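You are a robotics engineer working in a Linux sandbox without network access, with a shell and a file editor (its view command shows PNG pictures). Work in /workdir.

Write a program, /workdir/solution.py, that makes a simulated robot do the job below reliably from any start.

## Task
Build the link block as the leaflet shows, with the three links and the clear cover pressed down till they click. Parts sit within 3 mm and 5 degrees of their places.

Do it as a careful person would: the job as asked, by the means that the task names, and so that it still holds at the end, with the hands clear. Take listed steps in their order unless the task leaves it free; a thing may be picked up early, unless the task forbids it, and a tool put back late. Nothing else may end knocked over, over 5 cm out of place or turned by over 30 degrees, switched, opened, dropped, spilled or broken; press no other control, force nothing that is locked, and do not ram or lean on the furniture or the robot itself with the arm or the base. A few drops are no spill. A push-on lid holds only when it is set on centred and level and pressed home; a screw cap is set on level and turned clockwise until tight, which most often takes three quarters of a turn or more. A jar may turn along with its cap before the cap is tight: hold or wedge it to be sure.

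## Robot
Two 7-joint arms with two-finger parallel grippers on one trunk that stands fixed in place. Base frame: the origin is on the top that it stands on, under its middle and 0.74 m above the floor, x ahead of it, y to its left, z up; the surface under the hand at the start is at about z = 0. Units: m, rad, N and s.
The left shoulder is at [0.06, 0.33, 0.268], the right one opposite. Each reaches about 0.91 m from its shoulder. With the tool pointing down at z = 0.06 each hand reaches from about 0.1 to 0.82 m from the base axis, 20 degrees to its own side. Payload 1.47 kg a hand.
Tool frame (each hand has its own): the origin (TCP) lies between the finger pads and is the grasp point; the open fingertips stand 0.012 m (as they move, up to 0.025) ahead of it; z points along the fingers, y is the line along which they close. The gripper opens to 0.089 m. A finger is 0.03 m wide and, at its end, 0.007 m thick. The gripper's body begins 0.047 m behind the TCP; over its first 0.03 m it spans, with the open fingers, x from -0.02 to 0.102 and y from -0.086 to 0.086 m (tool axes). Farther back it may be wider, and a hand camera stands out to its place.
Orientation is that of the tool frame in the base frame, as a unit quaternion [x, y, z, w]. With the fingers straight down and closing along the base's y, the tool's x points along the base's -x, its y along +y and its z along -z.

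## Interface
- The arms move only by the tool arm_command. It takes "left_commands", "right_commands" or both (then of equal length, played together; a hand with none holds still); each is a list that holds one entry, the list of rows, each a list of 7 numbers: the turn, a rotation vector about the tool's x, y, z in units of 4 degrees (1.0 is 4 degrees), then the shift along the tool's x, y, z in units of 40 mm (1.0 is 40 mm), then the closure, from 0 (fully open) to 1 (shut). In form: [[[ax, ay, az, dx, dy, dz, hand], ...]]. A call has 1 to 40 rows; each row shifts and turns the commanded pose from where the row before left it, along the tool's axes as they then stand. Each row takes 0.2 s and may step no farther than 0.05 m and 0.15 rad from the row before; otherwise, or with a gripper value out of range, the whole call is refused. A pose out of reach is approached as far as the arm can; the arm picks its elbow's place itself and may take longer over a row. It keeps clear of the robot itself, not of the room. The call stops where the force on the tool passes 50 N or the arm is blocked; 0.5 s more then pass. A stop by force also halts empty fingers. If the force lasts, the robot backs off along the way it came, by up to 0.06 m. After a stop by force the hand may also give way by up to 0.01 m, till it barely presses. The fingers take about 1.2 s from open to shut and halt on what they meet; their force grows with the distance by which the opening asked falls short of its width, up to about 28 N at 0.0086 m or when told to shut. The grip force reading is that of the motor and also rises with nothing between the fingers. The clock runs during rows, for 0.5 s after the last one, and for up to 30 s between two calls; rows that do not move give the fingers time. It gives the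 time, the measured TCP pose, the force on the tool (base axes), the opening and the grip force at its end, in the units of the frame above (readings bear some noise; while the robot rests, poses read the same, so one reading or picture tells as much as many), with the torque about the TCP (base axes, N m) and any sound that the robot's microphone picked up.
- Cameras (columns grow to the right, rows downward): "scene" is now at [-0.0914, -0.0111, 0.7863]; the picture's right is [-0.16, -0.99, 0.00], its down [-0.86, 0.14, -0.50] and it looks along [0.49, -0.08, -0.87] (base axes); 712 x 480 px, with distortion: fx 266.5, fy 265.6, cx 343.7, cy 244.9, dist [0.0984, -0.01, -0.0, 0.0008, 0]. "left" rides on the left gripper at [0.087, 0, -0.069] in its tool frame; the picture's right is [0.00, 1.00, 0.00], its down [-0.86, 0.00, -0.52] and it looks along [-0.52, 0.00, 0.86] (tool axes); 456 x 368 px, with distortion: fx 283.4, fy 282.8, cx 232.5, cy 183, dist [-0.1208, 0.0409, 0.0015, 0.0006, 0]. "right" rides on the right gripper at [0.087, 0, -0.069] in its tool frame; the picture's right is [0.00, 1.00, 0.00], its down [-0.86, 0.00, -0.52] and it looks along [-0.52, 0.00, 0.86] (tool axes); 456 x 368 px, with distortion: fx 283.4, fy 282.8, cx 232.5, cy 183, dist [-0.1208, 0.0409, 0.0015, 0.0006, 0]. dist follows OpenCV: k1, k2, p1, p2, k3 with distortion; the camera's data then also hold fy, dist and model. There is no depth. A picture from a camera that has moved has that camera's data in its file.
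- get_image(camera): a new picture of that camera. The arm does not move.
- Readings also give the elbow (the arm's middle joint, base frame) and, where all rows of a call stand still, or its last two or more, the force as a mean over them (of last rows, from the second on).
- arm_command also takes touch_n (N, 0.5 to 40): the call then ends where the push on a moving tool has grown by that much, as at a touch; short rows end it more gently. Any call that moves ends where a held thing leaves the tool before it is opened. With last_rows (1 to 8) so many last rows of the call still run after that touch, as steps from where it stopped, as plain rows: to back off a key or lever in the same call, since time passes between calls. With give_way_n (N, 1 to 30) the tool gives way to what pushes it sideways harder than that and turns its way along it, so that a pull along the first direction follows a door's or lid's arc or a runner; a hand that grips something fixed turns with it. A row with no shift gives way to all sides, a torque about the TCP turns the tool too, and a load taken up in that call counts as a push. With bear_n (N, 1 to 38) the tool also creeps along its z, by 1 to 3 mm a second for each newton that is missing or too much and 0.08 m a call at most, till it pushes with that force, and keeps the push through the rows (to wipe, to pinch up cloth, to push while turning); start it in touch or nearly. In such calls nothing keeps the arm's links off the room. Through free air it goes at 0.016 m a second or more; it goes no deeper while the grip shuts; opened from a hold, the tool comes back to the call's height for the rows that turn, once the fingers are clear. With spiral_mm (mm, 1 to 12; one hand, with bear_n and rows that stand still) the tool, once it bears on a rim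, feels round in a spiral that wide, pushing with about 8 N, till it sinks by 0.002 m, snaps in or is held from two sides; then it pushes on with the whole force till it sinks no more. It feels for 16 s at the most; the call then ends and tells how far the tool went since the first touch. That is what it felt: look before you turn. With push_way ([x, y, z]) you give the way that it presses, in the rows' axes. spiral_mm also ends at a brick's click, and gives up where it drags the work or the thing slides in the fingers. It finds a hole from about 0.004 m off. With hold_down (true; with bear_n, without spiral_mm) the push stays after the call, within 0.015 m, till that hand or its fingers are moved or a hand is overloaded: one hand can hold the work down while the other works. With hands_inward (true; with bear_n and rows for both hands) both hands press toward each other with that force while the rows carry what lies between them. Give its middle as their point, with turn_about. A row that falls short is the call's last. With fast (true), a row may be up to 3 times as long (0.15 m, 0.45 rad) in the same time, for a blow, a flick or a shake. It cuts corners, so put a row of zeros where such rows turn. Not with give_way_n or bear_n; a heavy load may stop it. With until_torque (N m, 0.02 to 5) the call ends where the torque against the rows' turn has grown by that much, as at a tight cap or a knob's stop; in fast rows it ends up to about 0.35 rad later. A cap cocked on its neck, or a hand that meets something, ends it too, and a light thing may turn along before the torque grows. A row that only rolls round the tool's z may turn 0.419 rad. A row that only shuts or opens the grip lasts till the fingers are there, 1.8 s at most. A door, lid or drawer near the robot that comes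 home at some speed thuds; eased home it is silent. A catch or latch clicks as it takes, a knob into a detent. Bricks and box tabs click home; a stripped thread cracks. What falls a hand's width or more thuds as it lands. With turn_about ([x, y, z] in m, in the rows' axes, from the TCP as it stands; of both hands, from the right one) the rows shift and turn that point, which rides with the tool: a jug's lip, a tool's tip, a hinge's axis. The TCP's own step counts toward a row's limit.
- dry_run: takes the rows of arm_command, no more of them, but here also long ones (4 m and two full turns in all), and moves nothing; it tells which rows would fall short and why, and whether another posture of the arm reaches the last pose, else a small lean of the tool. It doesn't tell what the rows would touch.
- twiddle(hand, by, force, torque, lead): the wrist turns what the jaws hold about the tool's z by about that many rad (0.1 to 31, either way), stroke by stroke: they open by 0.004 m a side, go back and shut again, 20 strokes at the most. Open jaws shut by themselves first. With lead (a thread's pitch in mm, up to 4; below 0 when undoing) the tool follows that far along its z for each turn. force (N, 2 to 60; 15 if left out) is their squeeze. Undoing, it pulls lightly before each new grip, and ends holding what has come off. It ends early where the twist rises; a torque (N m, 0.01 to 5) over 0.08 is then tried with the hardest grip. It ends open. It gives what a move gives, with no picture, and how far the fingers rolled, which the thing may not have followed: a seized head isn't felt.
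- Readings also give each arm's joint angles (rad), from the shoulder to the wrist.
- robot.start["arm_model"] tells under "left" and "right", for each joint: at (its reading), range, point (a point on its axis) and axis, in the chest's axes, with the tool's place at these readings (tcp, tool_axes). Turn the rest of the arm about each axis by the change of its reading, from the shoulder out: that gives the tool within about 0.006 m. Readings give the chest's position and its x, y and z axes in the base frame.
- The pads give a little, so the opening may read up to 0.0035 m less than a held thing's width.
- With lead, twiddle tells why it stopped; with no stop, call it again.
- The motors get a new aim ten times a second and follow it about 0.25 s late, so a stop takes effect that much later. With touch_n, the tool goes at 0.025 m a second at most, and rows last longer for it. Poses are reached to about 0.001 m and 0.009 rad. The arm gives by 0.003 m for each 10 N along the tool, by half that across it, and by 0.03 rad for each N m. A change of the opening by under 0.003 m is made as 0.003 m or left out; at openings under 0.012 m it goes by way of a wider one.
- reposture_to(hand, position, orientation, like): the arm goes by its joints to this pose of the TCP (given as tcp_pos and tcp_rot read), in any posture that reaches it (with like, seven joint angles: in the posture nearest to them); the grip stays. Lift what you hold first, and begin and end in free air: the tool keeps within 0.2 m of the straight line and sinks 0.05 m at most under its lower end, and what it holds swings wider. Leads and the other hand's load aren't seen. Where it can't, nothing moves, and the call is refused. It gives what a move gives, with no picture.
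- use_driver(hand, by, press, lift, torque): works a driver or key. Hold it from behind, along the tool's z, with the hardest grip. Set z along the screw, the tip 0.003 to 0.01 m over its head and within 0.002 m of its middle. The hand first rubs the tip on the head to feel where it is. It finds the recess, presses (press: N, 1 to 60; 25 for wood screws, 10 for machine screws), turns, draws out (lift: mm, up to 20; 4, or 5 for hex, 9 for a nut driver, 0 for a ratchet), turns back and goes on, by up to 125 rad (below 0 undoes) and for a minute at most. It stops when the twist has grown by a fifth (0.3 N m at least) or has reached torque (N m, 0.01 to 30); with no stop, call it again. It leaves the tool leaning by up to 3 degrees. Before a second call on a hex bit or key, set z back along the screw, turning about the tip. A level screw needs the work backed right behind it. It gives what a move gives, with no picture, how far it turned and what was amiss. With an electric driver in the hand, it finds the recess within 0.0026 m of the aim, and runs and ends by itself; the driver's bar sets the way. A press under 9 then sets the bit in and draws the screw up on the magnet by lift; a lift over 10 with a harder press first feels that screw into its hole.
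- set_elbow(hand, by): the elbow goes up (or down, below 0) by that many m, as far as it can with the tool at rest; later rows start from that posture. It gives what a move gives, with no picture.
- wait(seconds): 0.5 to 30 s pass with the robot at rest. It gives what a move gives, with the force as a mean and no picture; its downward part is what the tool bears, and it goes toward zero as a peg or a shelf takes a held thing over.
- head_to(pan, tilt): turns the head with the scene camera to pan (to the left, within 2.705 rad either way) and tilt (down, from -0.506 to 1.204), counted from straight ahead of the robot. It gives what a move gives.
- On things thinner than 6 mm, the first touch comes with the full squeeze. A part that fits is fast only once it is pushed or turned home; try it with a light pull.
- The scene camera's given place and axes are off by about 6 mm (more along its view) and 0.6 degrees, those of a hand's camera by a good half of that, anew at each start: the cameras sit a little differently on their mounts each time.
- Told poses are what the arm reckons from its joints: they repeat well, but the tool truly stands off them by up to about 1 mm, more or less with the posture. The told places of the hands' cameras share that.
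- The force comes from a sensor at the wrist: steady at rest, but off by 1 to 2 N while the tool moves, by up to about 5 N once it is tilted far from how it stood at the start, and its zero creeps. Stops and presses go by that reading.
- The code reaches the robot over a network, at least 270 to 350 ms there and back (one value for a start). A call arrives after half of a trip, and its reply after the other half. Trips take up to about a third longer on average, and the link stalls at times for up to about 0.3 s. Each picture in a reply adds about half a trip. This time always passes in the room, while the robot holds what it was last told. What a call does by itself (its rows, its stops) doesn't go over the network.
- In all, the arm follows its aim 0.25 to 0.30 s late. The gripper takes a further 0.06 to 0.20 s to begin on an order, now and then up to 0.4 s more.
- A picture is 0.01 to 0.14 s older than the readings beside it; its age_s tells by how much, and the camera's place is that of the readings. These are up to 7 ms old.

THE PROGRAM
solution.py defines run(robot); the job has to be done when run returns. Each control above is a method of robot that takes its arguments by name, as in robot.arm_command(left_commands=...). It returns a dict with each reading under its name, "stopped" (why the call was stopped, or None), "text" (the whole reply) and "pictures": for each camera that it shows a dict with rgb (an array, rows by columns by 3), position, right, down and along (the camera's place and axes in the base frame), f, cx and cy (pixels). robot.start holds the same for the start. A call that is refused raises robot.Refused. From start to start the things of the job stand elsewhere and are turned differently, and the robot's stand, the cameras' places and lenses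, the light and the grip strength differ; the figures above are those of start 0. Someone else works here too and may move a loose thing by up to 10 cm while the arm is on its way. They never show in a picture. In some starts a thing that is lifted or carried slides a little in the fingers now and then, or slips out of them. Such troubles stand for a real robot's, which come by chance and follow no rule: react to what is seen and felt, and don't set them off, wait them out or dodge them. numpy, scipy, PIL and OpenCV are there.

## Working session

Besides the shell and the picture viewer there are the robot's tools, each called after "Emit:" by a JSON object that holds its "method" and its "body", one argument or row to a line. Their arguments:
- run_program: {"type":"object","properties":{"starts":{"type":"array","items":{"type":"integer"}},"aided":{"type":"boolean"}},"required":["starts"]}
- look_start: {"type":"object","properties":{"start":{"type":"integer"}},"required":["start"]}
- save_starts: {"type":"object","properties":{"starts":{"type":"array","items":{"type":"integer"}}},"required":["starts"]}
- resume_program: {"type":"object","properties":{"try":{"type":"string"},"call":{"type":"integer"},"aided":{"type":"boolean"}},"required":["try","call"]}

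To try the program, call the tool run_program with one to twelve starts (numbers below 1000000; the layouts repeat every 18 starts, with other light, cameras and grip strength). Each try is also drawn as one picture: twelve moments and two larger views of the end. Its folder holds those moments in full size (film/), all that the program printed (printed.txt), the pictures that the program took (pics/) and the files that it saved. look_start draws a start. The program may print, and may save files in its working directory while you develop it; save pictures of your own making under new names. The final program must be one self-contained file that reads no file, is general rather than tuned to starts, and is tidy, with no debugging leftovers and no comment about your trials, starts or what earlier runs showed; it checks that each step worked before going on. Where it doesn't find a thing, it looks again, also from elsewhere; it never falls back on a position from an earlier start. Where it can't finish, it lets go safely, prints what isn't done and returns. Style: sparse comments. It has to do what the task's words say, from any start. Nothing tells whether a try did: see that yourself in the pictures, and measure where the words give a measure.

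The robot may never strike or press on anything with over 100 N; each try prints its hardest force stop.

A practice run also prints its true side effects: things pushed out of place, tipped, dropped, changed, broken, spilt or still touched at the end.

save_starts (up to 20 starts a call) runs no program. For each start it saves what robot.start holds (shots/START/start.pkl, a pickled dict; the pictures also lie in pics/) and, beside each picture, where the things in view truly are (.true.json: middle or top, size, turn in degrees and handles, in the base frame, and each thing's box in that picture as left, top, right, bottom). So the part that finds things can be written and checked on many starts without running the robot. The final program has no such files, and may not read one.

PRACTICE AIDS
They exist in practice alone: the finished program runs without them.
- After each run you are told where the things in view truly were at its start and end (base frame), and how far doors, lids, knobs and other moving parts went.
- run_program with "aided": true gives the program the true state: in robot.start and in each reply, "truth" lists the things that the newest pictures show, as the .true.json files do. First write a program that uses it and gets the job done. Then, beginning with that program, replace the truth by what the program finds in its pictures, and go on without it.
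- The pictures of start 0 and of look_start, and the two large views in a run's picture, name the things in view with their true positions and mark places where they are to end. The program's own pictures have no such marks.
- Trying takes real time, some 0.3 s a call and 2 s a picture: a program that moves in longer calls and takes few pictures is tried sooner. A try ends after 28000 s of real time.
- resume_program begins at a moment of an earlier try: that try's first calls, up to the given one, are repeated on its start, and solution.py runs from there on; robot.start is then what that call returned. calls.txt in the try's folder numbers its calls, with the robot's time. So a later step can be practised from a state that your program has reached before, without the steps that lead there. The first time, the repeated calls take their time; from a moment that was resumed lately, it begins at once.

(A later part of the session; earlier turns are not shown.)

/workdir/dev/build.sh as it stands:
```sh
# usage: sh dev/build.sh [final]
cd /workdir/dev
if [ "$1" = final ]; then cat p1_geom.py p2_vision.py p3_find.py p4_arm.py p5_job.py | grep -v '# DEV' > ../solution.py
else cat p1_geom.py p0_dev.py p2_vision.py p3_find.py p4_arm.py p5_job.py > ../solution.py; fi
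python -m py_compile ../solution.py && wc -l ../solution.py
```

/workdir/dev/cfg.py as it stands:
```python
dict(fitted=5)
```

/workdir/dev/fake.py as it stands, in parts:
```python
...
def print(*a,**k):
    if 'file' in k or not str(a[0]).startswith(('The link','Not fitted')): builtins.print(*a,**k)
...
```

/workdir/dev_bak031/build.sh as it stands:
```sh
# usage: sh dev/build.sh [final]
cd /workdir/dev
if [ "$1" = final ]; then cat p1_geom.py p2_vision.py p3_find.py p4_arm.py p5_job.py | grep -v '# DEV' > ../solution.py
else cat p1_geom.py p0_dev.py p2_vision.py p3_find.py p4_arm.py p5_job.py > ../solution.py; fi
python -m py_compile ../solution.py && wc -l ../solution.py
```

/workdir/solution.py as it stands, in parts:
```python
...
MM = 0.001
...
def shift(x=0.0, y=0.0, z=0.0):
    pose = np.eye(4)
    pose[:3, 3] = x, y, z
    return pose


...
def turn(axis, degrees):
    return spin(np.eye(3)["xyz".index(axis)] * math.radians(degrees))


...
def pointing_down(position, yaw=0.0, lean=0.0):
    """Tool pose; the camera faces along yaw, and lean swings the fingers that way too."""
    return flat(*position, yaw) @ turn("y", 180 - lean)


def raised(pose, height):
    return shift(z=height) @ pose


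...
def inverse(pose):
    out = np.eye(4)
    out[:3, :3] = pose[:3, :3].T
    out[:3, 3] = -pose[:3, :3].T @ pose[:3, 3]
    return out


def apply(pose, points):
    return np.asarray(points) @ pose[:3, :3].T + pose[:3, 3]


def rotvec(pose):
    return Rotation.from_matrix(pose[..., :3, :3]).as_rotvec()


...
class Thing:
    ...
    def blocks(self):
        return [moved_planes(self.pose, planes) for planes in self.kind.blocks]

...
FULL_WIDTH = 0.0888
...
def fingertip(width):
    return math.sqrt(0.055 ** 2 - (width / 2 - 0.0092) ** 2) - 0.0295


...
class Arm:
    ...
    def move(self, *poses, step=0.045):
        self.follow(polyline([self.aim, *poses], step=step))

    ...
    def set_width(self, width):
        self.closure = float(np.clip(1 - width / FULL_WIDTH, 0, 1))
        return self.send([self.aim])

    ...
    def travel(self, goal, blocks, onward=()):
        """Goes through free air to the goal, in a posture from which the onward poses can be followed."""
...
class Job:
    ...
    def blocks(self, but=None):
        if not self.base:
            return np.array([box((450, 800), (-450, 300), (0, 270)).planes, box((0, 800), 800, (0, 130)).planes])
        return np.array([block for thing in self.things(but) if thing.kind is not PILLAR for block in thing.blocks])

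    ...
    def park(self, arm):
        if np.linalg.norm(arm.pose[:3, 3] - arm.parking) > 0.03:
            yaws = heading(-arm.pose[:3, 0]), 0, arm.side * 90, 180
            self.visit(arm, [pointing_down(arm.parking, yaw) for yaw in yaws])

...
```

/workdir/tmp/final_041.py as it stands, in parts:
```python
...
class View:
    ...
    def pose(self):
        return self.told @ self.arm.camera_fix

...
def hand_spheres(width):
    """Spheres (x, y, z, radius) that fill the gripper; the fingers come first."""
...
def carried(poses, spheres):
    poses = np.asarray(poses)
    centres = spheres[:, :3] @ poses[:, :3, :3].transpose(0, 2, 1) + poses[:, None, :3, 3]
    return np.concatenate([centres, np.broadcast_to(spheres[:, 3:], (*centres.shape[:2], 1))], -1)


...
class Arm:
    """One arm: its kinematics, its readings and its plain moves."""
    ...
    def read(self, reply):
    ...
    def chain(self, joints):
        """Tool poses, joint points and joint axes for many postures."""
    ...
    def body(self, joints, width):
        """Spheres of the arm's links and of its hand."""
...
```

```bash
cd /workdir; awk '($1>=52&&$1<=56)||($1>=93&&$1<=100)||($1>=178&&$1<=183)||($1>=305&&$1<=311)' runs/042_start4002/log.txt | cut -c1-520
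```

```text
52 arm_command {'left_commands': '1 rows sum [0.0, 0.0, 0.0, 0.0, 0.0, 0.0] c=1.00'} t=455.4 [300.2 569.7 319.3] q[-0.45, -0.5, -0.26, 2.23, -0.13, 1.4, -0.66] w=0.0 F[ 0.5 -0.6  0.1] 
53 arm_command {'left_commands': '8 rows sum [-0.01, -8.75, -0.03, -1.77, 5.09, 6.38] c=1.00'} t=457.9 [163.  367.4  90.2] q[-0.27, -0.5, 0.13, 2.95, -0.04, 1.29, -0.16] w=0.0 F[ 0.3 -0.2  0.9] 
54 arm_command {'left_commands': '11 rows sum [-0.04, -0.08, -0.05, 0.75, 0.02, 1.13] c=1.00', 'touch_n': 4} t=459.9 [162.5 367.4  67.1] q[-0.28, -0.41, 0.13, 2.97, -0.05, 1.18, -0.14] w=0.0 F[ 0.2 -0.3  0.8] left hand out of reach, approached as far as the arm can: row 6 (row 6: the arm would meet the robot's body; short by 0.005 m and 0.0 rad)
55 arm_command {'left_commands': '1 rows sum [0.0, 0.0, 0.0, -0.57, 0.0, -0.82] c=1.00'} t=461.0 [162.4 367.3  67.1] q[-0.28, -0.41, 0.13, 2.97, -0.05, 1.18, -0.14] w=0.0 F[ 0.2 -0.2  0.8] left hand out of reach, approached as far as the arm can: row 1 (row 1: the arm would meet the robot's body; short by 0.04 m and 0.0 rad)
56 arm_command {'left_commands': '8 rows sum [0.04, 8.67, 0.01, 1.1, -5.07, -7.01] c=1.00'} t=463.6 [300.2 569.8 320.1] q[-0.46, -0.5, -0.26, 2.22, -0.12, 1.4, -0.66] w=0.0 F[-0.1  0.   0. ] 
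93 arm_command {'left_commands': '1 rows sum [0.0, 0.0, 0.0, 0.0, 0.0, 0.0] c=0.75'} t=579.1 [197.3 382.9 147.4] q[-0.88, -1.52, 0.49, 3.09, 0.5, 1.56, 0.71] w=22.0 F[0.5 0.1 0.7] 
94 reposture_to {'hand': 'left', 'position': [0.2, 0.35, 0.07], 'like': [-1.25, -0.6, 1.48, 2.72, 0.33, 1.33, 2.54], 'orientation': [0.16, 0.91, 0.06, -0.38]} t=582.6 [205.8 345.3  73.6] q[-1.26, -0.6, 1.48, 2.72, 0.33, 1.33, 2.53] w=22.0 F[1.1 0.  1.3] 
95 get_image {'camera': 'left'}  
96 arm_command {'left_commands': '1 rows sum [-0.15, 0.18, 0.03, -0.0, -0.01, 0.59] c=0.75'} t=584.4 [189.5 350.5  56.5] q[-1.28, -0.59, 1.54, 2.77, 0.35, 1.26, 2.54] w=22.0 F[ 0.7 -0.3  0.9] 
97 arm_command {'left_commands': '8 rows sum [0.05, -0.04, -0.0, 0.0, -0.01, 0.88] c=0.75', 'touch_n': 7} t=586.7 [173.9 356.   39.9] q[-1.31, -0.58, 1.6, 2.83, 0.38, 1.19, 2.54] w=22.0 F[1.2 0.2 1.3] left hand out of reach, approached as far as the arm can: row 7 (row 7: the arm would meet the robot's body; short by 0.004 m and 0.0 rad)
98 arm_command {'left_commands': '1 rows sum [0.0, 0.0, 0.0, 0.0, 0.0, 0.0] c=1.00'} t=588.1 [174.  356.1  39.9] q[-1.31, -0.58, 1.6, 2.83, 0.38, 1.19, 2.54] w=0.0 F[1.3 0.  1.2] 
99 arm_command {'left_commands': '1 rows sum [0.0, 0.0, 0.0, 0.0, 0.0, 0.0] c=0.75'} t=589.9 [174.  356.1  39.9] q[-1.31, -0.57, 1.6, 2.83, 0.38, 1.18, 2.53] w=22.0 F[ 1.  -0.2  1.4] 
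100 arm_command {'left_commands': '1 rows sum [0.0, 0.0, 0.0, -0.0, 0.0, -1.0] c=0.75'} t=591.0 [200.  346.4  68.7] q[-1.25, -0.6, 1.5, 2.74, 0.34, 1.31, 2.54] w=22.0 F[ 0.8 -0.3  0.8] 
178 arm_command {'left_commands': '1 rows sum [0.0, 0.0, 0.0, 0.0, 0.0, 0.0] c=1.00'} t=857.6 [197.4 381.6 147. ] q[-0.87, -1.53, 0.51, 3.09, 0.51, 1.57, 0.72] w=0.0 F[1.3 0.1 0.2] 
179 arm_command {'left_commands': '8 rows sum [3.27, -7.88, 11.24, -0.22, -0.58, 1.6] c=1.00'} t=860.1 [162.4 367.8  91.2] q[-0.96, -0.57, 0.42, 2.96, 0.3, 1.34, -0.02] w=0.0 F[1.3 0.  0.9] 
180 arm_command {'left_commands': '1 rows sum [0.04, -0.22, 0.35, 0.01, -0.01, 0.06] c=1.00'} t=861.2 [162.5 367.9  90.2] q[-0.96, -0.56, 0.42, 2.96, 0.29, 1.33, -0.02] w=0.0 F[1.9 0.3 1. ] 
181 arm_command {'left_commands': '11 rows sum [0.04, -0.2, 0.26, 0.75, -0.0, 1.13] c=1.00', 'touch_n': 4} t=862.3 [162.6 368.   90.2] q[-0.96, -0.56, 0.42, 2.96, 0.29, 1.33, -0.02] w=0.0 F[1.6 0.2 0.9] left hand out of reach, approached as far as the arm can: row 1 (row 1: the arm would meet the robot's body; short by 0.004 m and 0.0 rad)
182 arm_command {'left_commands': '1 rows sum [0.0, 0.0, 0.0, -0.56, -0.01, -0.83] c=1.00'} t=863.5 [162.6 367.9  91.3] q[-0.96, -0.56, 0.42, 2.95, 0.29, 1.34, -0.02] w=0.0 F[1.6 0.  0.8] left hand out of reach, approached as far as the arm can: row 1 (row 1: the arm would meet the robot's body; short by 0.039 m and 0.0 rad)
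183 arm_command {'left_commands': '8 rows sum [-0.16, 8.57, -0.05, 3.75, -1.05, -7.27] c=1.00'} t=865.9 [300.2 570.1 321. ] q[-1.12, -0.49, 0.26, 2.22, 0.12, 1.4, -0.1] w=0.0 F[1.6 0.1 0.1] 
305 arm_command {'left_commands': '1 rows sum [0.0, 0.0, 0.0, 0.0, 0.0, 0.0] c=1.00'} t=1256.6 [197.  382.1 147.2] q[-0.88, -1.53, 0.5, 3.09, 0.5, 1.56, 0.71] w=0.0 F[ 1.5 -0.5 -0.1] 
306 arm_command {'left_commands': '13 rows sum [5.58, -5.58, 22.5, -0.44, -0.13, 1.58] c=1.00'} t=1260.1 [163.2 366.6  90.9] q[-0.68, -0.59, 0.59, 2.95, 0.17, 1.31, -0.35] w=0.0 F[2.  0.1 0.8] 
307 arm_command {'left_commands': '11 rows sum [0.03, -0.14, 0.11, 0.75, 0.01, 1.11] c=1.00', 'touch_n': 4} t=1261.2 [163.  366.8  90.8] q[-0.68, -0.59, 0.59, 2.95, 0.17, 1.31, -0.35] w=0.0 F[ 2.  -0.2  0.6] left hand out of reach, approached as far as the arm can: row 1 (row 1: the arm would meet the robot's body; short by 0.005 m and 0.0 rad)
308 arm_command {'left_commands': '1 rows sum [0.0, 0.0, 0.0, -0.57, -0.0, -0.82] c=1.00'} t=1262.4 [162.5 366.7 131.1] q[-0.65, -0.73, 0.52, 2.89, 0.15, 1.49, -0.39] w=0.0 F[ 1.7 -0.2  0.5] 
309 arm_command {'left_commands': '19 rows sum [4.0, 2.54, 36.94, 4.32, 1.68, -4.9] c=1.00'} t=1267.1 [240.5 108.8 328.8] q[0.27, -0.67, 0.31, 2.3, 0.38, 1.59, -2.04] w=0.0 F[ 1.5 -0.5  0.1] 
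310 get_image {'camera': 'left'}  
311 arm_command {'left_commands': '6 rows sum [0.0, 0.0, 0.0, -3.91, 4.83, -0.83] c=1.00'} t=1269.7 [260.7 359.4 328.9] q[0.11, -0.81, -0.22, 2.37, -0.04, 1.75, -2.56] w=0.0 F[ 1.6 -0.6  0.3] 
```

```bash
cd /workdir; grep -l "meet the robot" runs/*/log.txt 2>/dev/null | wc -l; grep -h "would meet" runs/*/log.txt | grep -oE "would meet [a-z' ]+" | sort | uniq -c; cat > dev/t_body.py <<'EOF'
import pickle,glob,re,sys,types
exec(compile(open('/workdir/tmp/final_041.py').read(),'sol','exec'))
np.set_printoptions(precision=1,suppress=True,linewidth=200)
def load(d):
    out=[]
    with open(d+'/replies.pkl','rb') as f:
        while True:
            try: out.append(pickle.load(f))
            except EOFError: return out
R=load('/workdir/runs/042_start4002')
rob=types.SimpleNamespace(start=R[0][2]); L,Rr=Arm(rob,'left'),Arm(rob,'right'); L.other=Rr; Rr.other=L
print(L.foot,Rr.foot,L.points*1000)
pickle.dump(R[0][2],open('/workdir/tmp/start4002.pkl','wb'))
for n,(name,kw,r) in enumerate(R):
    if isinstance(r,dict) and 'would meet' in r.get('text',''):
        L.read(r); links,hand=L.body(L.joints,L.width); links,hand=links[0],hand[0]
        rr=np.linalg.norm(hand[:,:2]-L.foot,axis=1); i=(rr-hand[:,3]).argmin()
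        print(n,L.joints.round(2).tolist(),L.pose[:3,3]*1000,'hand min r %.0f'%(1000*(rr-hand[:,3]).min()),hand_spheres(L.width)[i]*1000,'z %.0f'%(1000*hand[i,2]),'links r',np.linalg.norm(links[:,:2]-L.foot,axis=1)*1000,'z',links[:,2]*1000)
EOF
python dev/t_body.py
```

```text
6
     15 would meet the other arm
     23 would meet the robot's body
[0.1 0.3] [ 0.1 -0.3] [[ 60.1 330.2 268. ]
 [ 60.1 330.2 268. ]
 [  6.2 220.7 534.4]
 [ 53.9 236.  550.3]
 [372.1 381.9 522.6]
 [372.1 381.9 522.6]
 [439.  418.  425.7]]
54 [-0.28, -0.41, 0.13, 2.97, -0.05, 1.18, -0.14] [162.5 367.4  67.1] hand min r 84 [-11.7   3.5  21.4   3.7] z 56 links r [  0.   35.2  70.4  12.9  95.3 183.3 242.2 211.4] z [268.  412.6 557.2 484.  398.6 313.2 264.8 219.5]
55 [-0.28, -0.41, 0.13, 2.97, -0.05, 1.18, -0.14] [162.4 367.3  67.1] hand min r 84 [-11.7   3.5  21.4   3.7] z 56 links r [  0.   35.2  70.4  12.9  95.3 183.3 242.2 211.4] z [268.  412.6 557.2 484.  398.6 313.2 264.8 219.5]
97 [-1.31, -0.58, 1.6, 2.83, 0.38, 1.19, 2.54] [173.9 356.   39.9] hand min r 85 [ 11.7 -14.5  22.2   3.7] z 33 links r [  0.   84.7 169.4 155.4 178.7 232.  276.9 238.8] z [268.  390.4 512.7 435.9 346.2 256.5 207.2 168.9]
181 [-0.96, -0.56, 0.42, 2.96, 0.29, 1.33, -0.02] [162.6 368.   90.2] hand min r 85 [-11.7  -3.5  21.4   3.7] z 79 links r [  0.   58.7 117.4  49.6  88.2 181.8 238.4 208.2] z [268.  404.8 541.5 480.2 408.6 337.  288.6 243.1]
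182 [-0.96, -0.56, 0.42, 2.95, 0.29, 1.34, -0.02] [162.6 367.9  91.3] hand min r 85 [-11.7  -3.5  21.4   3.7] z 80 links r [  0.   59.1 118.2  49.8  88.1 182.  238.6 208.4] z [268.  404.6 541.2 480.3 409.2 338.1 289.7 244.2]
222 [0.27, -0.56, -0.48, 2.95, -0.3, 1.33, 0.13] [162.5 366.9  89.4] hand min r 84 [-11.7   3.5  21.4   3.7] z 79 links r [  0.   59.3 118.7  55.2  93.1 185.  241.1 210.5] z [268.  404.5 541.  479.6 407.9 336.2 287.9 242.4]
223 [0.27, -0.56, -0.48, 2.95, -0.3, 1.34, 0.13] [162.6 366.8  90.2] hand min r 84 [-11.7   3.5  21.4   3.7] z 79 links r [  0.   59.9 119.7  55.6  92.7 184.8 240.7 210.1] z [268.  404.3 540.5 479.4 408.2 336.9 288.4 243.1]
264 [-0.69, -0.5, 0.11, 2.96, 0.15, 1.28, 0.08] [161.6 370.7  86.4] hand min r 84 [-11.7  -3.5  21.4   3.7] z 75 links r [  0.   47.2  94.5  15.7  85.9 181.9 240.3 209.7] z [268.  409.1 550.3 484.9 408.7 332.5 283.8 238.5]
265 [-0.69, -0.5, 0.11, 2.96, 0.15, 1.28, 0.07] [161.8 370.9  86.8] hand min r 85 [-11.7  -3.5  21.4   3.7] z 76 links r [  0.   47.8  95.6  16.2  85.3 181.6 240.3 209.8] z [268.  409.  549.9 484.9 409.1 333.2 284.7 239.3]
266 [-0.69, -0.49, 0.11, 2.96, 0.15, 1.26, 0.07] [161.7 371.   82.4] hand min r 85 [-11.7  -3.5  21.4   3.7] z 71 links r [  0.   45.5  91.1  13.9  86.8 181.5 240.2 209.7] z [268.  409.7 551.4 484.7 406.8 329.  280.5 235.1]
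267 [-0.69, -0.5, 0.11, 2.96, 0.15, 1.27, 0.07] [161.5 370.8  84.5] hand min r 84 [-11.7  -3.5  21.4   3.7] z 73 links r [  0.   46.8  93.6  15.2  85.7 181.2 239.8 209.3] z [268.  409.3 550.6 484.7 407.8 330.9 282.3 236.9]
307 [-0.68, -0.59, 0.59, 2.95, 0.17, 1.31, -0.35] [163.  366.8  90.8] hand min r 84 [-11.7   3.5  21.4   3.7] z 80 links r [  0.   65.3 130.5  68.7  95.9 184.3 241.5 210.7] z [268.  401.8 535.5 475.2 404.8 334.4 288.4 243.1]
347 [-0.96, -0.51, 0.43, 2.97, 0.3, 1.27, -0.02] [162.4 367.9  78.3] hand min r 84 [-11.7  -3.5  21.4   3.7] z 67 links r [  0.   52.  104.   44.9  92.5 182.3 238.8 208.4] z [268.  407.4 546.9 480.3 402.5 324.7 276.2 230.8]
348 [-0.96, -0.52, 0.43, 2.97, 0.3, 1.28, -0.02] [162.5 367.9  79. ] hand min r 84 [-11.7  -3.5  21.4   3.7] z 68 links r [  0.   52.8 105.6  45.3  91.8 181.9 238.5 208.2] z [268.  407.2 546.3 480.2 403.  325.8 277.4 231.9]
387 [-0.76, -0.5, 0.18, 2.96, 0.18, 1.29, 0.04] [160.9 370.7  86. ] hand min r 84 [-11.7  -3.5  21.4   3.7] z 75 links r [  0.   47.9  95.8  21.4  87.  182.5 240.6 209.9] z [268.  408.9 549.8 484.6 408.5 332.4 283.6 238.3]
388 [-0.76, -0.5, 0.18, 2.96, 0.18, 1.29, 0.04] [161.  371.   86.4] hand min r 84 [-11.7  -3.5  21.4   3.7] z 76 links r [  0.   48.2  96.4  21.4  86.7 182.4 240.5 209.8] z [268.  408.8 549.6 484.6 408.7 332.8 284.  238.8]
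389 [-0.76, -0.5, 0.18, 2.96, 0.18, 1.29, 0.04] [161.  371.   86.4] hand min r 84 [-11.7  -3.5  21.4   3.7] z 76 links r [  0.   48.2  96.4  21.4  86.7 182.4 240.5 209.8] z [268.  408.8 549.6 484.6 408.7 332.8 284.  238.8]
390 [-0.76, -0.51, 0.18, 2.96, 0.18, 1.29, 0.04] [160.9 370.8  87.5] hand min r 84 [-11.7  -3.5  21.4   3.7] z 77 links r [  0.   48.9  97.8  22.   86.2 182.3 240.5 209.9] z [268.  408.6 549.2 484.6 409.3 334.  285.3 240. ]
```

```bash
cd /workdir; cat > dev/t_body2.py <<'EOF'
import pickle,glob,re,sys,types,os
exec(compile(open('/workdir/tmp/final_041.py').read(),'sol','exec'))
np.set_printoptions(precision=1,suppress=True,linewidth=200)
S=pickle.load(open('/workdir/tmp/start4002.pkl','rb'))
rob=types.SimpleNamespace(start=S); L,Rr=Arm(rob,'left'),Arm(rob,'right'); L.other=Rr; Rr.other=L
rows=[]
for f in sorted(glob.glob('/workdir/runs/*/log.txt')):
    for l in open(f):
        m=re.search(r't=[\d.]+ \[([^\]]*)\] q(\[[^\]]*\]) w=([-\d.]+)',l)
        if not m or 'get_image' in l: continue
        a=L if re.search(r"left_commands|'hand': 'left'",l) else Rr
        q=np.array(eval(m[2])); p=np.array(m[1].split(),float)/1000; w=max(0,float(m[3])/1000)
        P=a.chain(q)[0][0]; P[:3,3]=p
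        hs=hand_spheres(w); hand=carried([P],hs)[0]
        for foot,own in ((a.foot,'own'),(a.other.foot,'oth')):
            rr=np.linalg.norm(hand[:,:2]-foot,axis=1)-hand[:,3]+(hand[:,2]>0.3); i=rr.argmin()
            meet=re.search(r"would meet ([a-z' ]+)",l)
            if rr[i]<0.09 or meet and own=='own': rows.append((round(rr[i]*1000,1),own,f.split('/')[3],l.split()[0],a.name,(hs[i]*1000).round().tolist(),'z%.0f'%(hand[i,2]*1000),P[:3,2].round(2).tolist(),'w%.0f'%(w*1000),meet and meet[1]))
for r in sorted(rows):
    if '042_' not in r[2]: print(*r)
EOF
python dev/t_body2.py | cut -c1-170 | head -80
```

```text
76.2 own 029_start1029 136 left [87.0, 0.0, -76.0, 22.0] z215 [-0.61, -0.03, -0.79] w15 None
76.9 own 026_start110 123 left [87.0, 0.0, -76.0, 22.0] z215 [-0.61, -0.0, -0.79] w15 None
77.1 own 029_start212 249 left [0.0, 63.0, -52.0, 13.0] z199 [-0.0, 0.01, -1.0] w56 None
77.3 own 015_start56 171 left [0.0, 56.0, -47.0, 13.0] z98 [-0.01, 0.61, -0.79] w32 the robot's body
77.3 own 029_start1029 134 left [87.0, 0.0, -76.0, 22.0] z170 [-0.61, -0.02, -0.79] w30 None
77.3 own 029_start1029 135 left [87.0, 0.0, -76.0, 22.0] z170 [-0.61, -0.02, -0.79] w15 None
77.6 own 028_start914 274 left [0.0, 63.0, -52.0, 13.0] z200 [-0.0, -0.0, -1.0] w56 None
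77.9 own 040_start3045 184 left [-12.0, -43.0, 13.0, 4.0] z22 [-0.48, -0.01, -0.88] w78 None
78.0 own 018_start75 152 left [87.0, 0.0, -76.0, 22.0] z170 [-0.61, -0.04, -0.79] w30 None
78.0 own 026_start110 121 left [87.0, 0.0, -76.0, 22.0] z170 [-0.62, -0.0, -0.79] w30 None
78.0 own 026_start110 122 left [87.0, 0.0, -76.0, 22.0] z170 [-0.62, -0.0, -0.79] w15 None
78.0 own 040_start3081 201 left [-12.0, -43.0, 13.0, 4.0] z21 [-0.49, -0.02, -0.87] w78 None
78.4 own 018_start75 153 left [87.0, 0.0, -76.0, 22.0] z170 [-0.61, -0.04, -0.79] w15 None
78.4 own 029_start1029 251 left [-12.0, -43.0, 13.0, 4.0] z22 [-0.5, -0.02, -0.87] w78 None
78.7 own 015_start56 173 left [0.0, 51.0, -46.0, 13.0] z142 [-0.02, 0.61, -0.79] w16 None
78.8 own 014_start39 185 left [12.0, 42.0, 13.0, 4.0] z22 [-0.49, -0.03, -0.87] w78 None
78.9 own 025_start111 246 left [-12.0, -42.0, 13.0, 4.0] z21 [-0.47, -0.0, -0.88] w78 None
78.9 own 040_start3081 131 left [0.0, -56.0, -47.0, 13.0] z97 [-0.0, 0.61, -0.79] w33 the robot's body
79.0 own 014_start39 133 left [0.0, 51.0, -46.0, 13.0] z139 [-0.0, 0.61, -0.79] w16 None
79.2 own 025_start119 356 right [87.0, 0.0, -76.0, 22.0] z206 [-0.5, -0.03, -0.86] w20 None
79.2 own 027_start907 209 left [87.0, 0.0, -76.0, 22.0] z222 [0.01, -0.01, -1.0] w74 None
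79.3 own 014_start39 131 left [0.0, 56.0, -47.0, 13.0] z95 [-0.01, 0.62, -0.79] w33 None
79.3 own 015_start56 172 left [0.0, 51.0, -46.0, 13.0] z97 [-0.01, 0.61, -0.79] w16 None
79.3 own 018_start75 154 left [87.0, 0.0, -76.0, 22.0] z215 [-0.62, -0.04, -0.78] w15 None
79.3 own 018_start75 214 left [-12.0, -42.0, 13.0, 4.0] z22 [-0.5, -0.01, -0.87] w78 None
79.5 own 025_start119 357 right [87.0, 0.0, -76.0, 22.0] z206 [-0.5, -0.03, -0.86] w4 None
79.6 own 025_start119 359 right [87.0, 0.0, -76.0, 22.0] z277 [-0.5, -0.04, -0.86] w4 None
79.6 own 040_start3013 198 left [87.0, 0.0, -76.0, 22.0] z221 [0.01, -0.01, -1.0] w74 None
79.8 own 025_start119 358 right [87.0, 0.0, -76.0, 22.0] z252 [-0.5, -0.04, -0.86] w4 None
79.8 own 029_start1029 253 left [-12.0, -42.0, 14.0, 4.0] z23 [-0.49, -0.01, -0.87] w78 None
79.9 own 021_start903 378 left [-12.0, -42.0, 13.0, 4.0] z21 [-0.5, -0.02, -0.87] w78 None
80.0 own 018_start75 216 left [-12.0, -43.0, 13.0, 4.0] z23 [-0.5, -0.01, -0.87] w78 None
80.5 own 026_start115 198 left [87.0, 0.0, -76.0, 22.0] z223 [-0.01, -0.0, -1.0] w74 None
80.6 own 040_start3081 133 left [0.0, -51.0, -46.0, 13.0] z140 [-0.0, 0.61, -0.79] w16 None
80.7 own 040_start3045 121 left [0.0, 56.0, -47.0, 13.0] z97 [-0.03, 0.61, -0.79] w33 the robot's body
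80.9 own 040_start3045 123 left [0.0, 51.0, -46.0, 13.0] z140 [-0.02, 0.62, -0.79] w16 None
80.9 own 040_start3081 132 left [0.0, -51.0, -46.0, 13.0] z95 [-0.0, 0.61, -0.79] w16 None
81.0 own 015_start65 199 right [87.0, 0.0, -76.0, 22.0] z206 [-0.5, -0.04, -0.86] w19 None
81.1 own 015_start65 200 right [87.0, 0.0, -76.0, 22.0] z206 [-0.5, -0.04, -0.86] w4 None
81.1 own 018_start75 342 right [87.0, 0.0, -76.0, 22.0] z192 [-0.24, -0.04, -0.97] w4 None
81.1 own 040_start3045 186 left [-12.0, -34.0, 18.0, 4.0] z62 [-0.48, -0.01, -0.88] w62 None
81.2 own 014_start39 132 left [0.0, 51.0, -46.0, 13.0] z94 [-0.01, 0.62, -0.79] w16 None
81.2 own 018_start75 341 right [87.0, 0.0, -76.0, 22.0] z192 [-0.24, -0.04, -0.97] w20 None
81.3 own 015_start65 201 right [87.0, 0.0, -76.0, 22.0] z251 [-0.5, -0.03, -0.86] w4 None
81.8 own 040_start3045 185 left [-12.0, -34.0, 18.0, 4.0] z18 [-0.48, -0.01, -0.88] w62 None
81.9 own 021_start901 690 right [87.0, 0.0, -76.0, 22.0] z269 [0.19, 0.38, -0.9] w80 None
82.0 own 015_start65 122 left [-12.0, 20.0, 22.0, 4.0] z50 [-0.56, -0.25, -0.79] w33 the robot's body
82.0 own 029_start212 258 left [87.0, 0.0, -76.0, 22.0] z121 [-0.08, -0.18, -0.98] w60 None
82.0 own 040_start3081 203 left [-12.0, -34.0, 18.0, 4.0] z63 [-0.49, -0.02, -0.87] w62 None
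82.1 own 018_start75 343 right [87.0, 0.0, -76.0, 22.0] z237 [-0.24, -0.04, -0.97] w4 None
82.1 own 026_start109 127 left [87.0, 0.0, -76.0, 22.0] z215 [-0.6, -0.1, -0.79] w16 None
82.1 own 040_start3081 202 left [-12.0, -34.0, 18.0, 4.0] z18 [-0.49, -0.02, -0.87] w62 None
82.2 own 014_start36 212 left [5.0, -48.0, 6.0, 4.0] z25 [-0.11, 0.49, -0.87] w78 None
82.3 own 025_start119 146 left [-12.0, 20.0, 22.0, 4.0] z51 [-0.56, -0.25, -0.79] w32 the robot's body
82.4 own 015_start55 131 left [87.0, 0.0, -76.0, 22.0] z215 [-0.6, -0.09, -0.79] w16 None
82.5 own 029_start212 260 left [87.0, 0.0, -76.0, 22.0] z165 [-0.08, -0.17, -0.98] w44 None
82.6 own 021_start901 703 right [87.0, 0.0, -76.0, 22.0] z269 [0.18, 0.38, -0.91] w80 None
82.6 own 040_start3045 122 left [0.0, 51.0, -46.0, 13.0] z95 [-0.03, 0.61, -0.79] w16 None
82.8 own 014_start39 186 left [87.0, 0.0, -76.0, 22.0] z137 [-0.5, -0.02, -0.87] w62 None
82.8 own 025_start111 247 left [-12.0, -34.0, 18.0, 4.0] z17 [-0.48, -0.0, -0.88] w62 None
82.9 own 025_start111 248 left [-12.0, -34.0, 18.0, 4.0] z62 [-0.48, 0.0, -0.88] w62 None
82.9 own 029_start212 259 left [87.0, 0.0, -76.0, 22.0] z122 [-0.09, -0.18, -0.98] w44 None
83.0 own 025_start119 148 left [-12.0, 12.0, 22.0, 4.0] z95 [-0.56, -0.25, -0.79] w16 None
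83.0 own 026_start109 125 left [87.0, 0.0, -76.0, 22.0] z170 [-0.61, -0.1, -0.79] w33 None
83.1 own 014_start39 187 left [12.0, 35.0, 18.0, 4.0] z64 [-0.5, -0.01, -0.86] w62 None
83.1 own 026_start109 126 left [87.0, 0.0, -76.0, 22.0] z170 [-0.61, -0.1, -0.79] w16 None
83.3 own 015_start65 123 left [-12.0, 11.0, 22.0, 4.0] z50 [-0.56, -0.25, -0.79] w16 None
83.3 own 015_start65 124 left [-12.0, 11.0, 22.0, 4.0] z95 [-0.56, -0.26, -0.79] w16 None
83.3 own 025_start119 147 left [-12.0, 12.0, 22.0, 4.0] z50 [-0.56, -0.25, -0.79] w16 None
83.4 own 021_start902 224 left [87.0, 0.0, -76.0, 22.0] z143 [-0.19, 0.46, -0.87] w30 None
83.4 own 029_start1026 318 left [5.0, -48.0, 6.0, 4.0] z24 [-0.11, 0.55, -0.83] w78 None
83.5 own 014_start39 251 right [87.0, 0.0, -76.0, 22.0] z237 [-0.26, 0.01, -0.97] w4 None
83.5 own 021_start903 554 right [87.0, 0.0, -76.0, 22.0] z236 [-0.25, 0.01, -0.97] w4 None
83.6 own 014_start39 249 right [87.0, 0.0, -76.0, 22.0] z193 [-0.26, -0.01, -0.97] w20 None
83.7 own 014_start39 250 right [87.0, 0.0, -76.0, 22.0] z193 [-0.26, -0.01, -0.97] w4 None
83.9 own 021_start903 380 left [-12.0, -34.0, 18.0, 4.0] z63 [-0.5, -0.02, -0.87] w62 None
83.9 own 025_start108 276 left [12.0, -42.0, 14.0, 4.0] z22 [-0.11, 0.53, -0.84] w78 None
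84.0 own 021_start903 379 left [-12.0, -34.0, 18.0, 4.0] z18 [-0.5, -0.02, -0.87] w62 None
84.1 own 025_start111 369 right [87.0, 0.0, -76.0, 22.0] z237 [-0.26, -0.01, -0.97] w4 None
84.3 own 040_start3045 293 right [87.0, 0.0, -76.0, 22.0] z237 [-0.26, -0.01, -0.96] w4 None
```

```bash
cd /workdir; cat > dev/exp6.py <<'EOF'

def run(robot):
    j = Job(robot); L, R = j.arms
    for arm in j.arms: arm.move(raised(arm.aim, max(0.01, 0.33 - arm.aim[2, 3])))
    j.park(R); j.park(L)
    def probe(arm, foot, az, yaw, lean, side, z, w, via):
        out = turn('z', az)[:3, 0]
        pose = pointing_down((*(foot + 0.12 * out[:2]), z), az + yaw, lean) @ turn('x', side) @ shift(z=-fingertip(w))
        def minr(p):
            h = carried([p], hand_spheres(w))[0]; r = np.linalg.norm(h[:, :2] - foot, axis=1) - h[:, 3]
            return r.min(), r.argmin(), h[r.argmin(), 2]
        for _ in range(3): pose = shift(*out * (0.104 - minr(pose)[0])) @ pose
        poses = via(pose) + [shift(*-out * k * MM) @ pose for k in range(37)]
        rows, aim = [], arm.aim
        for p in poses:
            s = inverse(aim) @ p; aim = p
            rows.append([*map(float, np.degrees(rotvec(s)) / 4), *map(float, s[:3, 3] / 0.04), float(1 - w / FULL_WIDTH)])
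        try: t = robot.dry_run(**{arm.name + '_commands': [rows]})['text']
        except robot.Refused as e: t = 'REFUSED ' + str(e)
        m = re.search(r'row (\d+): ([^;]*)', t)
        if m:
            r, i, zz = minr(poses[int(m[1]) - 1])
            print(arm.name, 'az', az, 'yaw', yaw, 'lean', lean, 'side', side, 'z', z, 'w', w, '-> row', m[1], m[2][-28:], 'r %.1f' % (r * 1000), (hand_spheres(w)[i] * 1000).round().tolist(), 'z %.0f' % (zz * 1000), flush=True)
        else: print(arm.name, 'az', az, 'yaw', yaw, 'lean', lean, 'side', side, 'z', z, 'w', w, '->', t[:150].replace('\n', ' '), flush=True)
    via = lambda p: [shift(0.05, 0, 0.1) @ p]
    for w in (0.0, 0.078):
        L.set_width(w)
        L.travel(pointing_down((0.27, 0.4, 0.2), 20, -20), j.blocks())
        for z in (0.012, 0.025, 0.05, 0.08):
            probe(L, L.foot, 20, 0, -35, 0, z, w, via); probe(L, L.foot, 20, 0, -50, 0, z, w, via)
        for az in (-40, 70):
            probe(L, L.foot, az, 0, -40, 0, 0.014, w, via)
        for yaw, sides in ((90, (25, 35, 45)), (-90, (-25, -35, -45))):
            for side in sides:
                sgn = 1 if (pointing_down((0, 0, 0), yaw) @ turn('x', side))[0, 2] < 0 else -1
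                probe(L, L.foot, 20, yaw, 0, side * sgn, 0.014, w, via)
        probe(L, L.foot, 20, 90, 0, 35 * (1 if (pointing_down((0, 0, 0), 90) @ turn('x', 35))[0, 2] < 0 else -1), 0.06, w, via)
    L.set_width(0.0); L.travel(pointing_down((0.27, 0.4, 0.2), 200, 20), j.blocks())
    for z in (0.014, 0.05):
        for lean in (20, 35): probe(L, L.foot, 20, 180, lean, 0, z, 0.0, via)
    j.park(L); R.set_width(0.0); R.travel(pointing_down((0.3, 0.3, 0.2), 180), j.blocks())
    for z in (0.014, 0.05):
        for yaw, lean in ((180, 0), (180, 20), (180, 35), (150, 20)): probe(R, L.foot, 20, yaw, lean, 0, z, 0.0, via)
EOF
echo "dict()" > dev/cfg.py; sh dev/build.sh; cat dev/exp6.py >> solution.py; python -m py_compile solution.py
```

```text
2067 ../solution.py
```

Emit:
{"method": "run_program", "body": {
  "starts": [3006]
}}

```text
start 3006: the program ran to its end; ended at 63 s after 61 calls; force stops 0; side effects: none; picture: runs/043_start3006/film.png
truly, at the start (base frame, m): link block base middle [0.303, -0.146, 0.014], turned -122.0 degrees; large fork terminal middle [0.326, 0.293, 0.025], turned 135.0 degrees; large fork terminal middle [0.355, 0.011, 0.025], turned -170.0 degrees; large fork terminal middle [0.215, 0.164, 0.025], turned -179.0 degrees; large fork terminal middle [0.444, 0.214, 0.025], turned -167.0 degrees; large fork terminal middle [0.316, 0.15, 0.029], turned 109.0 degrees; large fork terminal middle [0.439, 0.322, 0.008], turned -25.0 degrees; blue barrier middle [0.314, -0.384, 0.041], turned -91.0 degrees; blue barrier middle [0.312, -0.474, 0.041], turned -91.0 degrees; copper link middle [0.187, 0.313, 0.007], turned -77.0 degrees; copper link middle [0.386, 0.151, 0.022], turned -90.0 degrees; copper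 link middle [0.455, 0.03, 0.007], turned -16.0 degrees; clear cover middle [0.427, -0.476, 0.062], turned 91.0 degrees; black parts board middle [0.33, 0.15, 0.009], turned -90.0 degrees; link block leaflet middle [0.603, -0.146, 0.133], turned -90.0 degrees; black parts board middle [0.365, -0.431, 0.009], turned -91.0 degrees
truly, at the end (base frame, m): link block base middle [0.303, -0.146, 0.014], turned -122.0 degrees; large fork terminal middle [0.326, 0.293, 0.025], turned 135.0 degrees; large fork terminal middle [0.355, 0.011, 0.025], turned -170.0 degrees; large fork terminal middle [0.215, 0.164, 0.025], turned -179.0 degrees; large fork terminal middle [0.444, 0.214, 0.025], turned -167.0 degrees; large fork terminal middle [0.316, 0.15, 0.029], turned 109.0 degrees; large fork terminal middle [0.439, 0.322, 0.008], turned -25.0 degrees; blue barrier middle [0.312, -0.474, 0.041], turned -91.0 degrees; copper link middle [0.187, 0.313, 0.007], turned -77.0 degrees; copper link middle [0.386, 0.151, 0.022], turned -90.0 degrees; copper link middle [0.455, 0.03, 0.007], turned -16.0 degrees; clear cover middle [0.427, -0.476, 0.062], turned 91.0 degrees; black parts board middle [0.33, 0.15, 0.009], turned -90.0 degrees
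 0.0, -76.0, 22.0] z 206
left az -40 yaw 0 lean -40 side 0 z 0.014 w 0.078 -> every row is in reach
left az 70 yaw 0 lean -40 side 0 z 0.014 w 0.078 -> every row is in reach
left az 20 yaw 90 lean 0 side -25 z 0.014 w 0.078 -> row 1 s end (1 is at the shoulder) r 151.9 [0.0, 69.0, -59.0, 13.0] z 212
left az 20 yaw 90 lean 0 side -35 z 0.014 w 0.078 -> row 1 s end (1 is at the shoulder) r 151.4 [-12.0, 42.0, 13.0, 4.0] z 141
left az 20 yaw 90 lean 0 side -45 z 0.014 w 0.078 -> row 1 s end (1 is at the shoulder) r 151.0 [-12.0, 42.0, 13.0, 4.0] z 146
left az 20 yaw -90 lean 0 side 25 z 0.014 w 0.078 -> row 26  would meet the robot's body r 80.0 [0.0, -69.0, -59.0, 13.0] z 112
left az 20 yaw -90 lean 0 side 35 z 0.014 w 0.078 -> row 24  would meet the robot's body r 82.0 [-5.0, -48.0, 6.0, 4.0] z 51
left az 20 yaw -90 lean 0 side 45 z 0.014 w 0.078 -> row 26  would meet the robot's body r 80.0 [-4.0, -42.0, 13.0, 4.0] z 46
left az 20 yaw 90 lean 0 side -35 z 0.06 w 0.078 -> row 1 s end (1 is at the shoulder) r 151.4 [-12.0, 42.0, 13.0, 4.0] z 187
left az 20 yaw 180 lean 20 side 0 z 0.014 w 0.0 -> row 37  would meet the robot's body r 69.0 [-42.0, 0.0, -96.0, 20.0] z 142
left az 20 yaw 180 lean 35 side 0 z 0.014 w 0.0 -> row 34  would meet the robot's body r 72.0 [-12.0, 4.0, 21.0, 4.0] z 23
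left az 20 yaw 180 lean 20 side 0 z 0.05 w 0.0 -> row 32  would meet the robot's body r 74.0 [-42.0, 0.0, -96.0, 20.0] z 178
left az 20 yaw 180 lean 35 side 0 z 0.05 w 0.0 -> row 25  would meet the robot's body r 81.0 [-12.0, 4.0, 21.0, 4.0] z 59
right az 20 yaw 180 lean 0 side 0 z 0.014 w 0.0 -> row 1 the arm is stretched r 151.8 [-42.0, 0.0, -96.0, 20.0] z 235
right az 20 yaw 180 lean 20 side 0 z 0.014 w 0.0 -> row 1 the arm is stretched r 151.8 [-42.0, 0.0, -96.0, 20.0] z 242
right az 20 yaw 180 lean 35 side 0 z 0.014 w 0.0 -> row 1 the arm is stretched r 151.5 [-12.0, -4.0, 21.0, 4.0] z 123
right az 20 yaw 150 lean 20 side 0 z 0.014 w 0.0 -> row 1 the arm is stretched r 151.9 [-42.0, 0.0, -96.0, 20.0] z 242
right az 20 yaw 180 lean 0 side 0 z 0.05 w 0.0 -> row 1 the arm is stretched r 151.8 [-42.0, 0.0, -96.0, 20.0] z 271
right az 20 yaw 180 lean 20 side 0 z 0.05 w 0.0 -> row 1 the arm is stretched r 151.8 [-42.0, 0.0, -96.0, 20.0] z 278
right az 20 yaw 180 lean 35 side 0 z 0.05 w 0.0 -> row 1 the arm is stretched r 151.5 [-12.0, -4.0, 21.0, 4.0] z 159
right az 20 yaw 150 lean 20 side 0 z 0.05 w 0.0 -> row 1 the arm is stretched r 151.9 [-42.0, 0.0, -96.0, 20.0] z 278
```

```bash
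cd /workdir; cp tmp/final_041.py solution.py; cat runs/043_start3006/printed.txt | cut -c1-170; python - <<'EOF'
import pickle,types
exec(compile(open('/workdir/tmp/final_041.py').read(),'sol','exec'))
np.set_printoptions(precision=1,suppress=True,linewidth=200)
S=pickle.load(open('/workdir/tmp/start4002.pkl','rb'))
rob=types.SimpleNamespace(start=S); L,Rr=Arm(rob,'left'),Arm(rob,'right'); L.other=Rr; Rr.other=L
for q in ([-0.28,-0.41,0.13,2.97,-0.05,1.18,-0.14],[-1.31,-0.58,1.6,2.83,0.38,1.19,2.54]):
    P=L.chain(q)[0][0]; print(P[:3,:3].round(2).tolist(), P[:3,3]*1000, apply(P,(0.087,0,-0.076))*1000)
EOF
```

```text
left az 20 yaw 0 lean -35 side 0 z 0.012 w 0.0 -> every row is in reach
left az 20 yaw 0 lean -50 side 0 z 0.012 w 0.0 -> every row is in reach
left az 20 yaw 0 lean -35 side 0 z 0.025 w 0.0 -> every row is in reach
left az 20 yaw 0 lean -50 side 0 z 0.025 w 0.0 -> row 25  would meet the robot's body r 81.0 [12.0, -4.0, 21.0, 4.0] z 36
left az 20 yaw 0 lean -35 side 0 z 0.05 w 0.0 -> every row is in reach
left az 20 yaw 0 lean -50 side 0 z 0.05 w 0.0 -> row 25  would meet the robot's body r 81.0 [12.0, -4.0, 21.0, 4.0] z 61
left az 20 yaw 0 lean -35 side 0 z 0.08 w 0.0 -> every row is in reach
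left az 20 yaw 0 lean -50 side 0 z 0.08 w 0.0 -> row 26  would meet the robot's body r 80.0 [12.0, -4.0, 21.0, 4.0] z 91
left az -40 yaw 0 lean -40 side 0 z 0.014 w 0.0 -> every row is in reach
left az 70 yaw 0 lean -40 side 0 z 0.014 w 0.0 -> every row is in reach
left az 20 yaw 90 lean 0 side -25 z 0.014 w 0.0 -> row 1 s end (1 is at the shoulder) r 151.9 [0.0, 46.0, -45.0, 13.0] z 197
left az 20 yaw 90 lean 0 side -35 z 0.014 w 0.0 -> row 1 s end (1 is at the shoulder) r 151.9 [0.0, 46.0, -45.0, 13.0] z 198
left az 20 yaw 90 lean 0 side -45 z 0.014 w 0.0 -> row 1 s end (1 is at the shoulder) r 151.0 [-12.0, 4.0, 21.0, 4.0] z 119
left az 20 yaw -90 lean 0 side 25 z 0.014 w 0.0 -> row 34  would meet the robot's body r 72.0 [0.0, -46.0, -45.0, 13.0] z 97
left az 20 yaw -90 lean 0 side 35 z 0.014 w 0.0 -> row 32  would meet the robot's body r 74.0 [0.0, -46.0, -45.0, 13.0] z 98
left az 20 yaw -90 lean 0 side 45 z 0.014 w 0.0 -> row 31  would meet the robot's body r 75.0 [4.0, -4.0, 21.0, 4.0] z 19
left az 20 yaw 90 lean 0 side -35 z 0.06 w 0.0 -> row 1 s end (1 is at the shoulder) r 151.9 [0.0, 46.0, -45.0, 13.0] z 244
left az 20 yaw 0 lean -35 side 0 z 0.012 w 0.078 -> every row is in reach
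left az 20 yaw 0 lean -50 side 0 z 0.012 w 0.078 -> every row is in reach
left az 20 yaw 0 lean -35 side 0 z 0.025 w 0.078 -> every row is in reach
left az 20 yaw 0 lean -50 side 0 z 0.025 w 0.078 -> row 33  would meet the robot's body r 73.0 [87.0, 0.0, -76.0, 22.0] z 151
left az 20 yaw 0 lean -35 side 0 z 0.05 w 0.078 -> every row is in reach
left az 20 yaw 0 lean -50 side 0 z 0.05 w 0.078 -> row 33  would meet the robot's body r 73.0 [87.0, 0.0, -76.0, 22.0] z 176
left az 20 yaw 0 lean -35 side 0 z 0.08 w 0.078 -> every row is in reach
left az 20 yaw 0 lean -50 side 0 z 0.08 w 0.078 -> row 34  would meet the robot's body r 72.0 [87.0, 0.0, -76.0, 22.0] z 206
left az -40 yaw 0 lean -40 side 0 z 0.014 w 0.078 -> every row is in reach
left az 70 yaw 0 lean -40 side 0 z 0.014 w 0.078 -> every row is in reach
left az 20 yaw 90 lean 0 side -25 z 0.014 w 0.078 -> row 1 s end (1 is at the shoulder) r 151.9 [0.0, 69.0, -59.0, 13.0] z 212
left az 20 yaw 90 lean 0 side -35 z 0.014 w 0.078 -> row 1 s end (1 is at the shoulder) r 151.4 [-12.0, 42.0, 13.0, 4.0] z 141
left az 20 yaw 90 lean 0 side -45 z 0.014 w 0.078 -> row 1 s end (1 is at the shoulder) r 151.0 [-12.0, 42.0, 13.0, 4.0] z 146
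left az 20 yaw -90 lean 0 side 25 z 0.014 w 0.078 -> row 26  would meet the robot's body r 80.0 [0.0, -69.0, -59.0, 13.0] z 112
left az 20 yaw -90 lean 0 side 35 z 0.014 w 0.078 -> row 24  would meet the robot's body r 82.0 [-5.0, -48.0, 6.0, 4.0] z 51
left az 20 yaw -90 lean 0 side 45 z 0.014 w 0.078 -> row 26  would meet the robot's body r 80.0 [-4.0, -42.0, 13.0, 4.0] z 46
left az 20 yaw 90 lean 0 side -35 z 0.06 w 0.078 -> row 1 s end (1 is at the shoulder) r 151.4 [-12.0, 42.0, 13.0, 4.0] z 187
left az 20 yaw 180 lean 20 side 0 z 0.014 w 0.0 -> row 37  would meet the robot's body r 69.0 [-42.0, 0.0, -96.0, 20.0] z 142
left az 20 yaw 180 lean 35 side 0 z 0.014 w 0.0 -> row 34  would meet the robot's body r 72.0 [-12.0, 4.0, 21.0, 4.0] z 23
left az 20 yaw 180 lean 20 side 0 z 0.05 w 0.0 -> row 32  would meet the robot's body r 74.0 [-42.0, 0.0, -96.0, 20.0] z 178
left az 20 yaw 180 lean 35 side 0 z 0.05 w 0.0 -> row 25  would meet the robot's body r 81.0 [-12.0, 4.0, 21.0, 4.0] z 59
right az 20 yaw 180 lean 0 side 0 z 0.014 w 0.0 -> row 1 the arm is stretched r 151.8 [-42.0, 0.0, -96.0, 20.0] z 235
right az 20 yaw 180 lean 20 side 0 z 0.014 w 0.0 -> row 1 the arm is stretched r 151.8 [-42.0, 0.0, -96.0, 20.0] z 242
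right az 20 yaw 180 lean 35 side 0 z 0.014 w 0.0 -> row 1 the arm is stretched r 151.5 [-12.0, -4.0, 21.0, 4.0] z 123
right az 20 yaw 150 lean 20 side 0 z 0.014 w 0.0 -> row 1 the arm is stretched r 151.9 [-42.0, 0.0, -96.0, 20.0] z 242
right az 20 yaw 180 lean 0 side 0 z 0.05 w 0.0 -> row 1 the arm is stretched r 151.8 [-42.0, 0.0, -96.0, 20.0] z 271
right az 20 yaw 180 lean 20 side 0 z 0.05 w 0.0 -> row 1 the arm is stretched r 151.8 [-42.0, 0.0, -96.0, 20.0] z 278
right az 20 yaw 180 lean 35 side 0 z 0.05 w 0.0 -> row 1 the arm is stretched r 151.5 [-12.0, -4.0, 21.0, 4.0] z 159
right az 20 yaw 150 lean 20 side 0 z 0.05 w 0.0 -> row 1 the arm is stretched r 151.9 [-42.0, 0.0, -96.0, 20.0] z 278
[[0.82, 0.0, -0.57], [0.0, -1.0, -0.0], [-0.57, 0.0, -0.82]] [163.1 367.5  68. ] [278.  367.9  80.6]
[[-0.66, 0.33, -0.67], [0.22, 0.94, 0.25], [0.72, 0.01, -0.69]] [172.4 358.3  40.8] [166.4 358.7 156.1]
```

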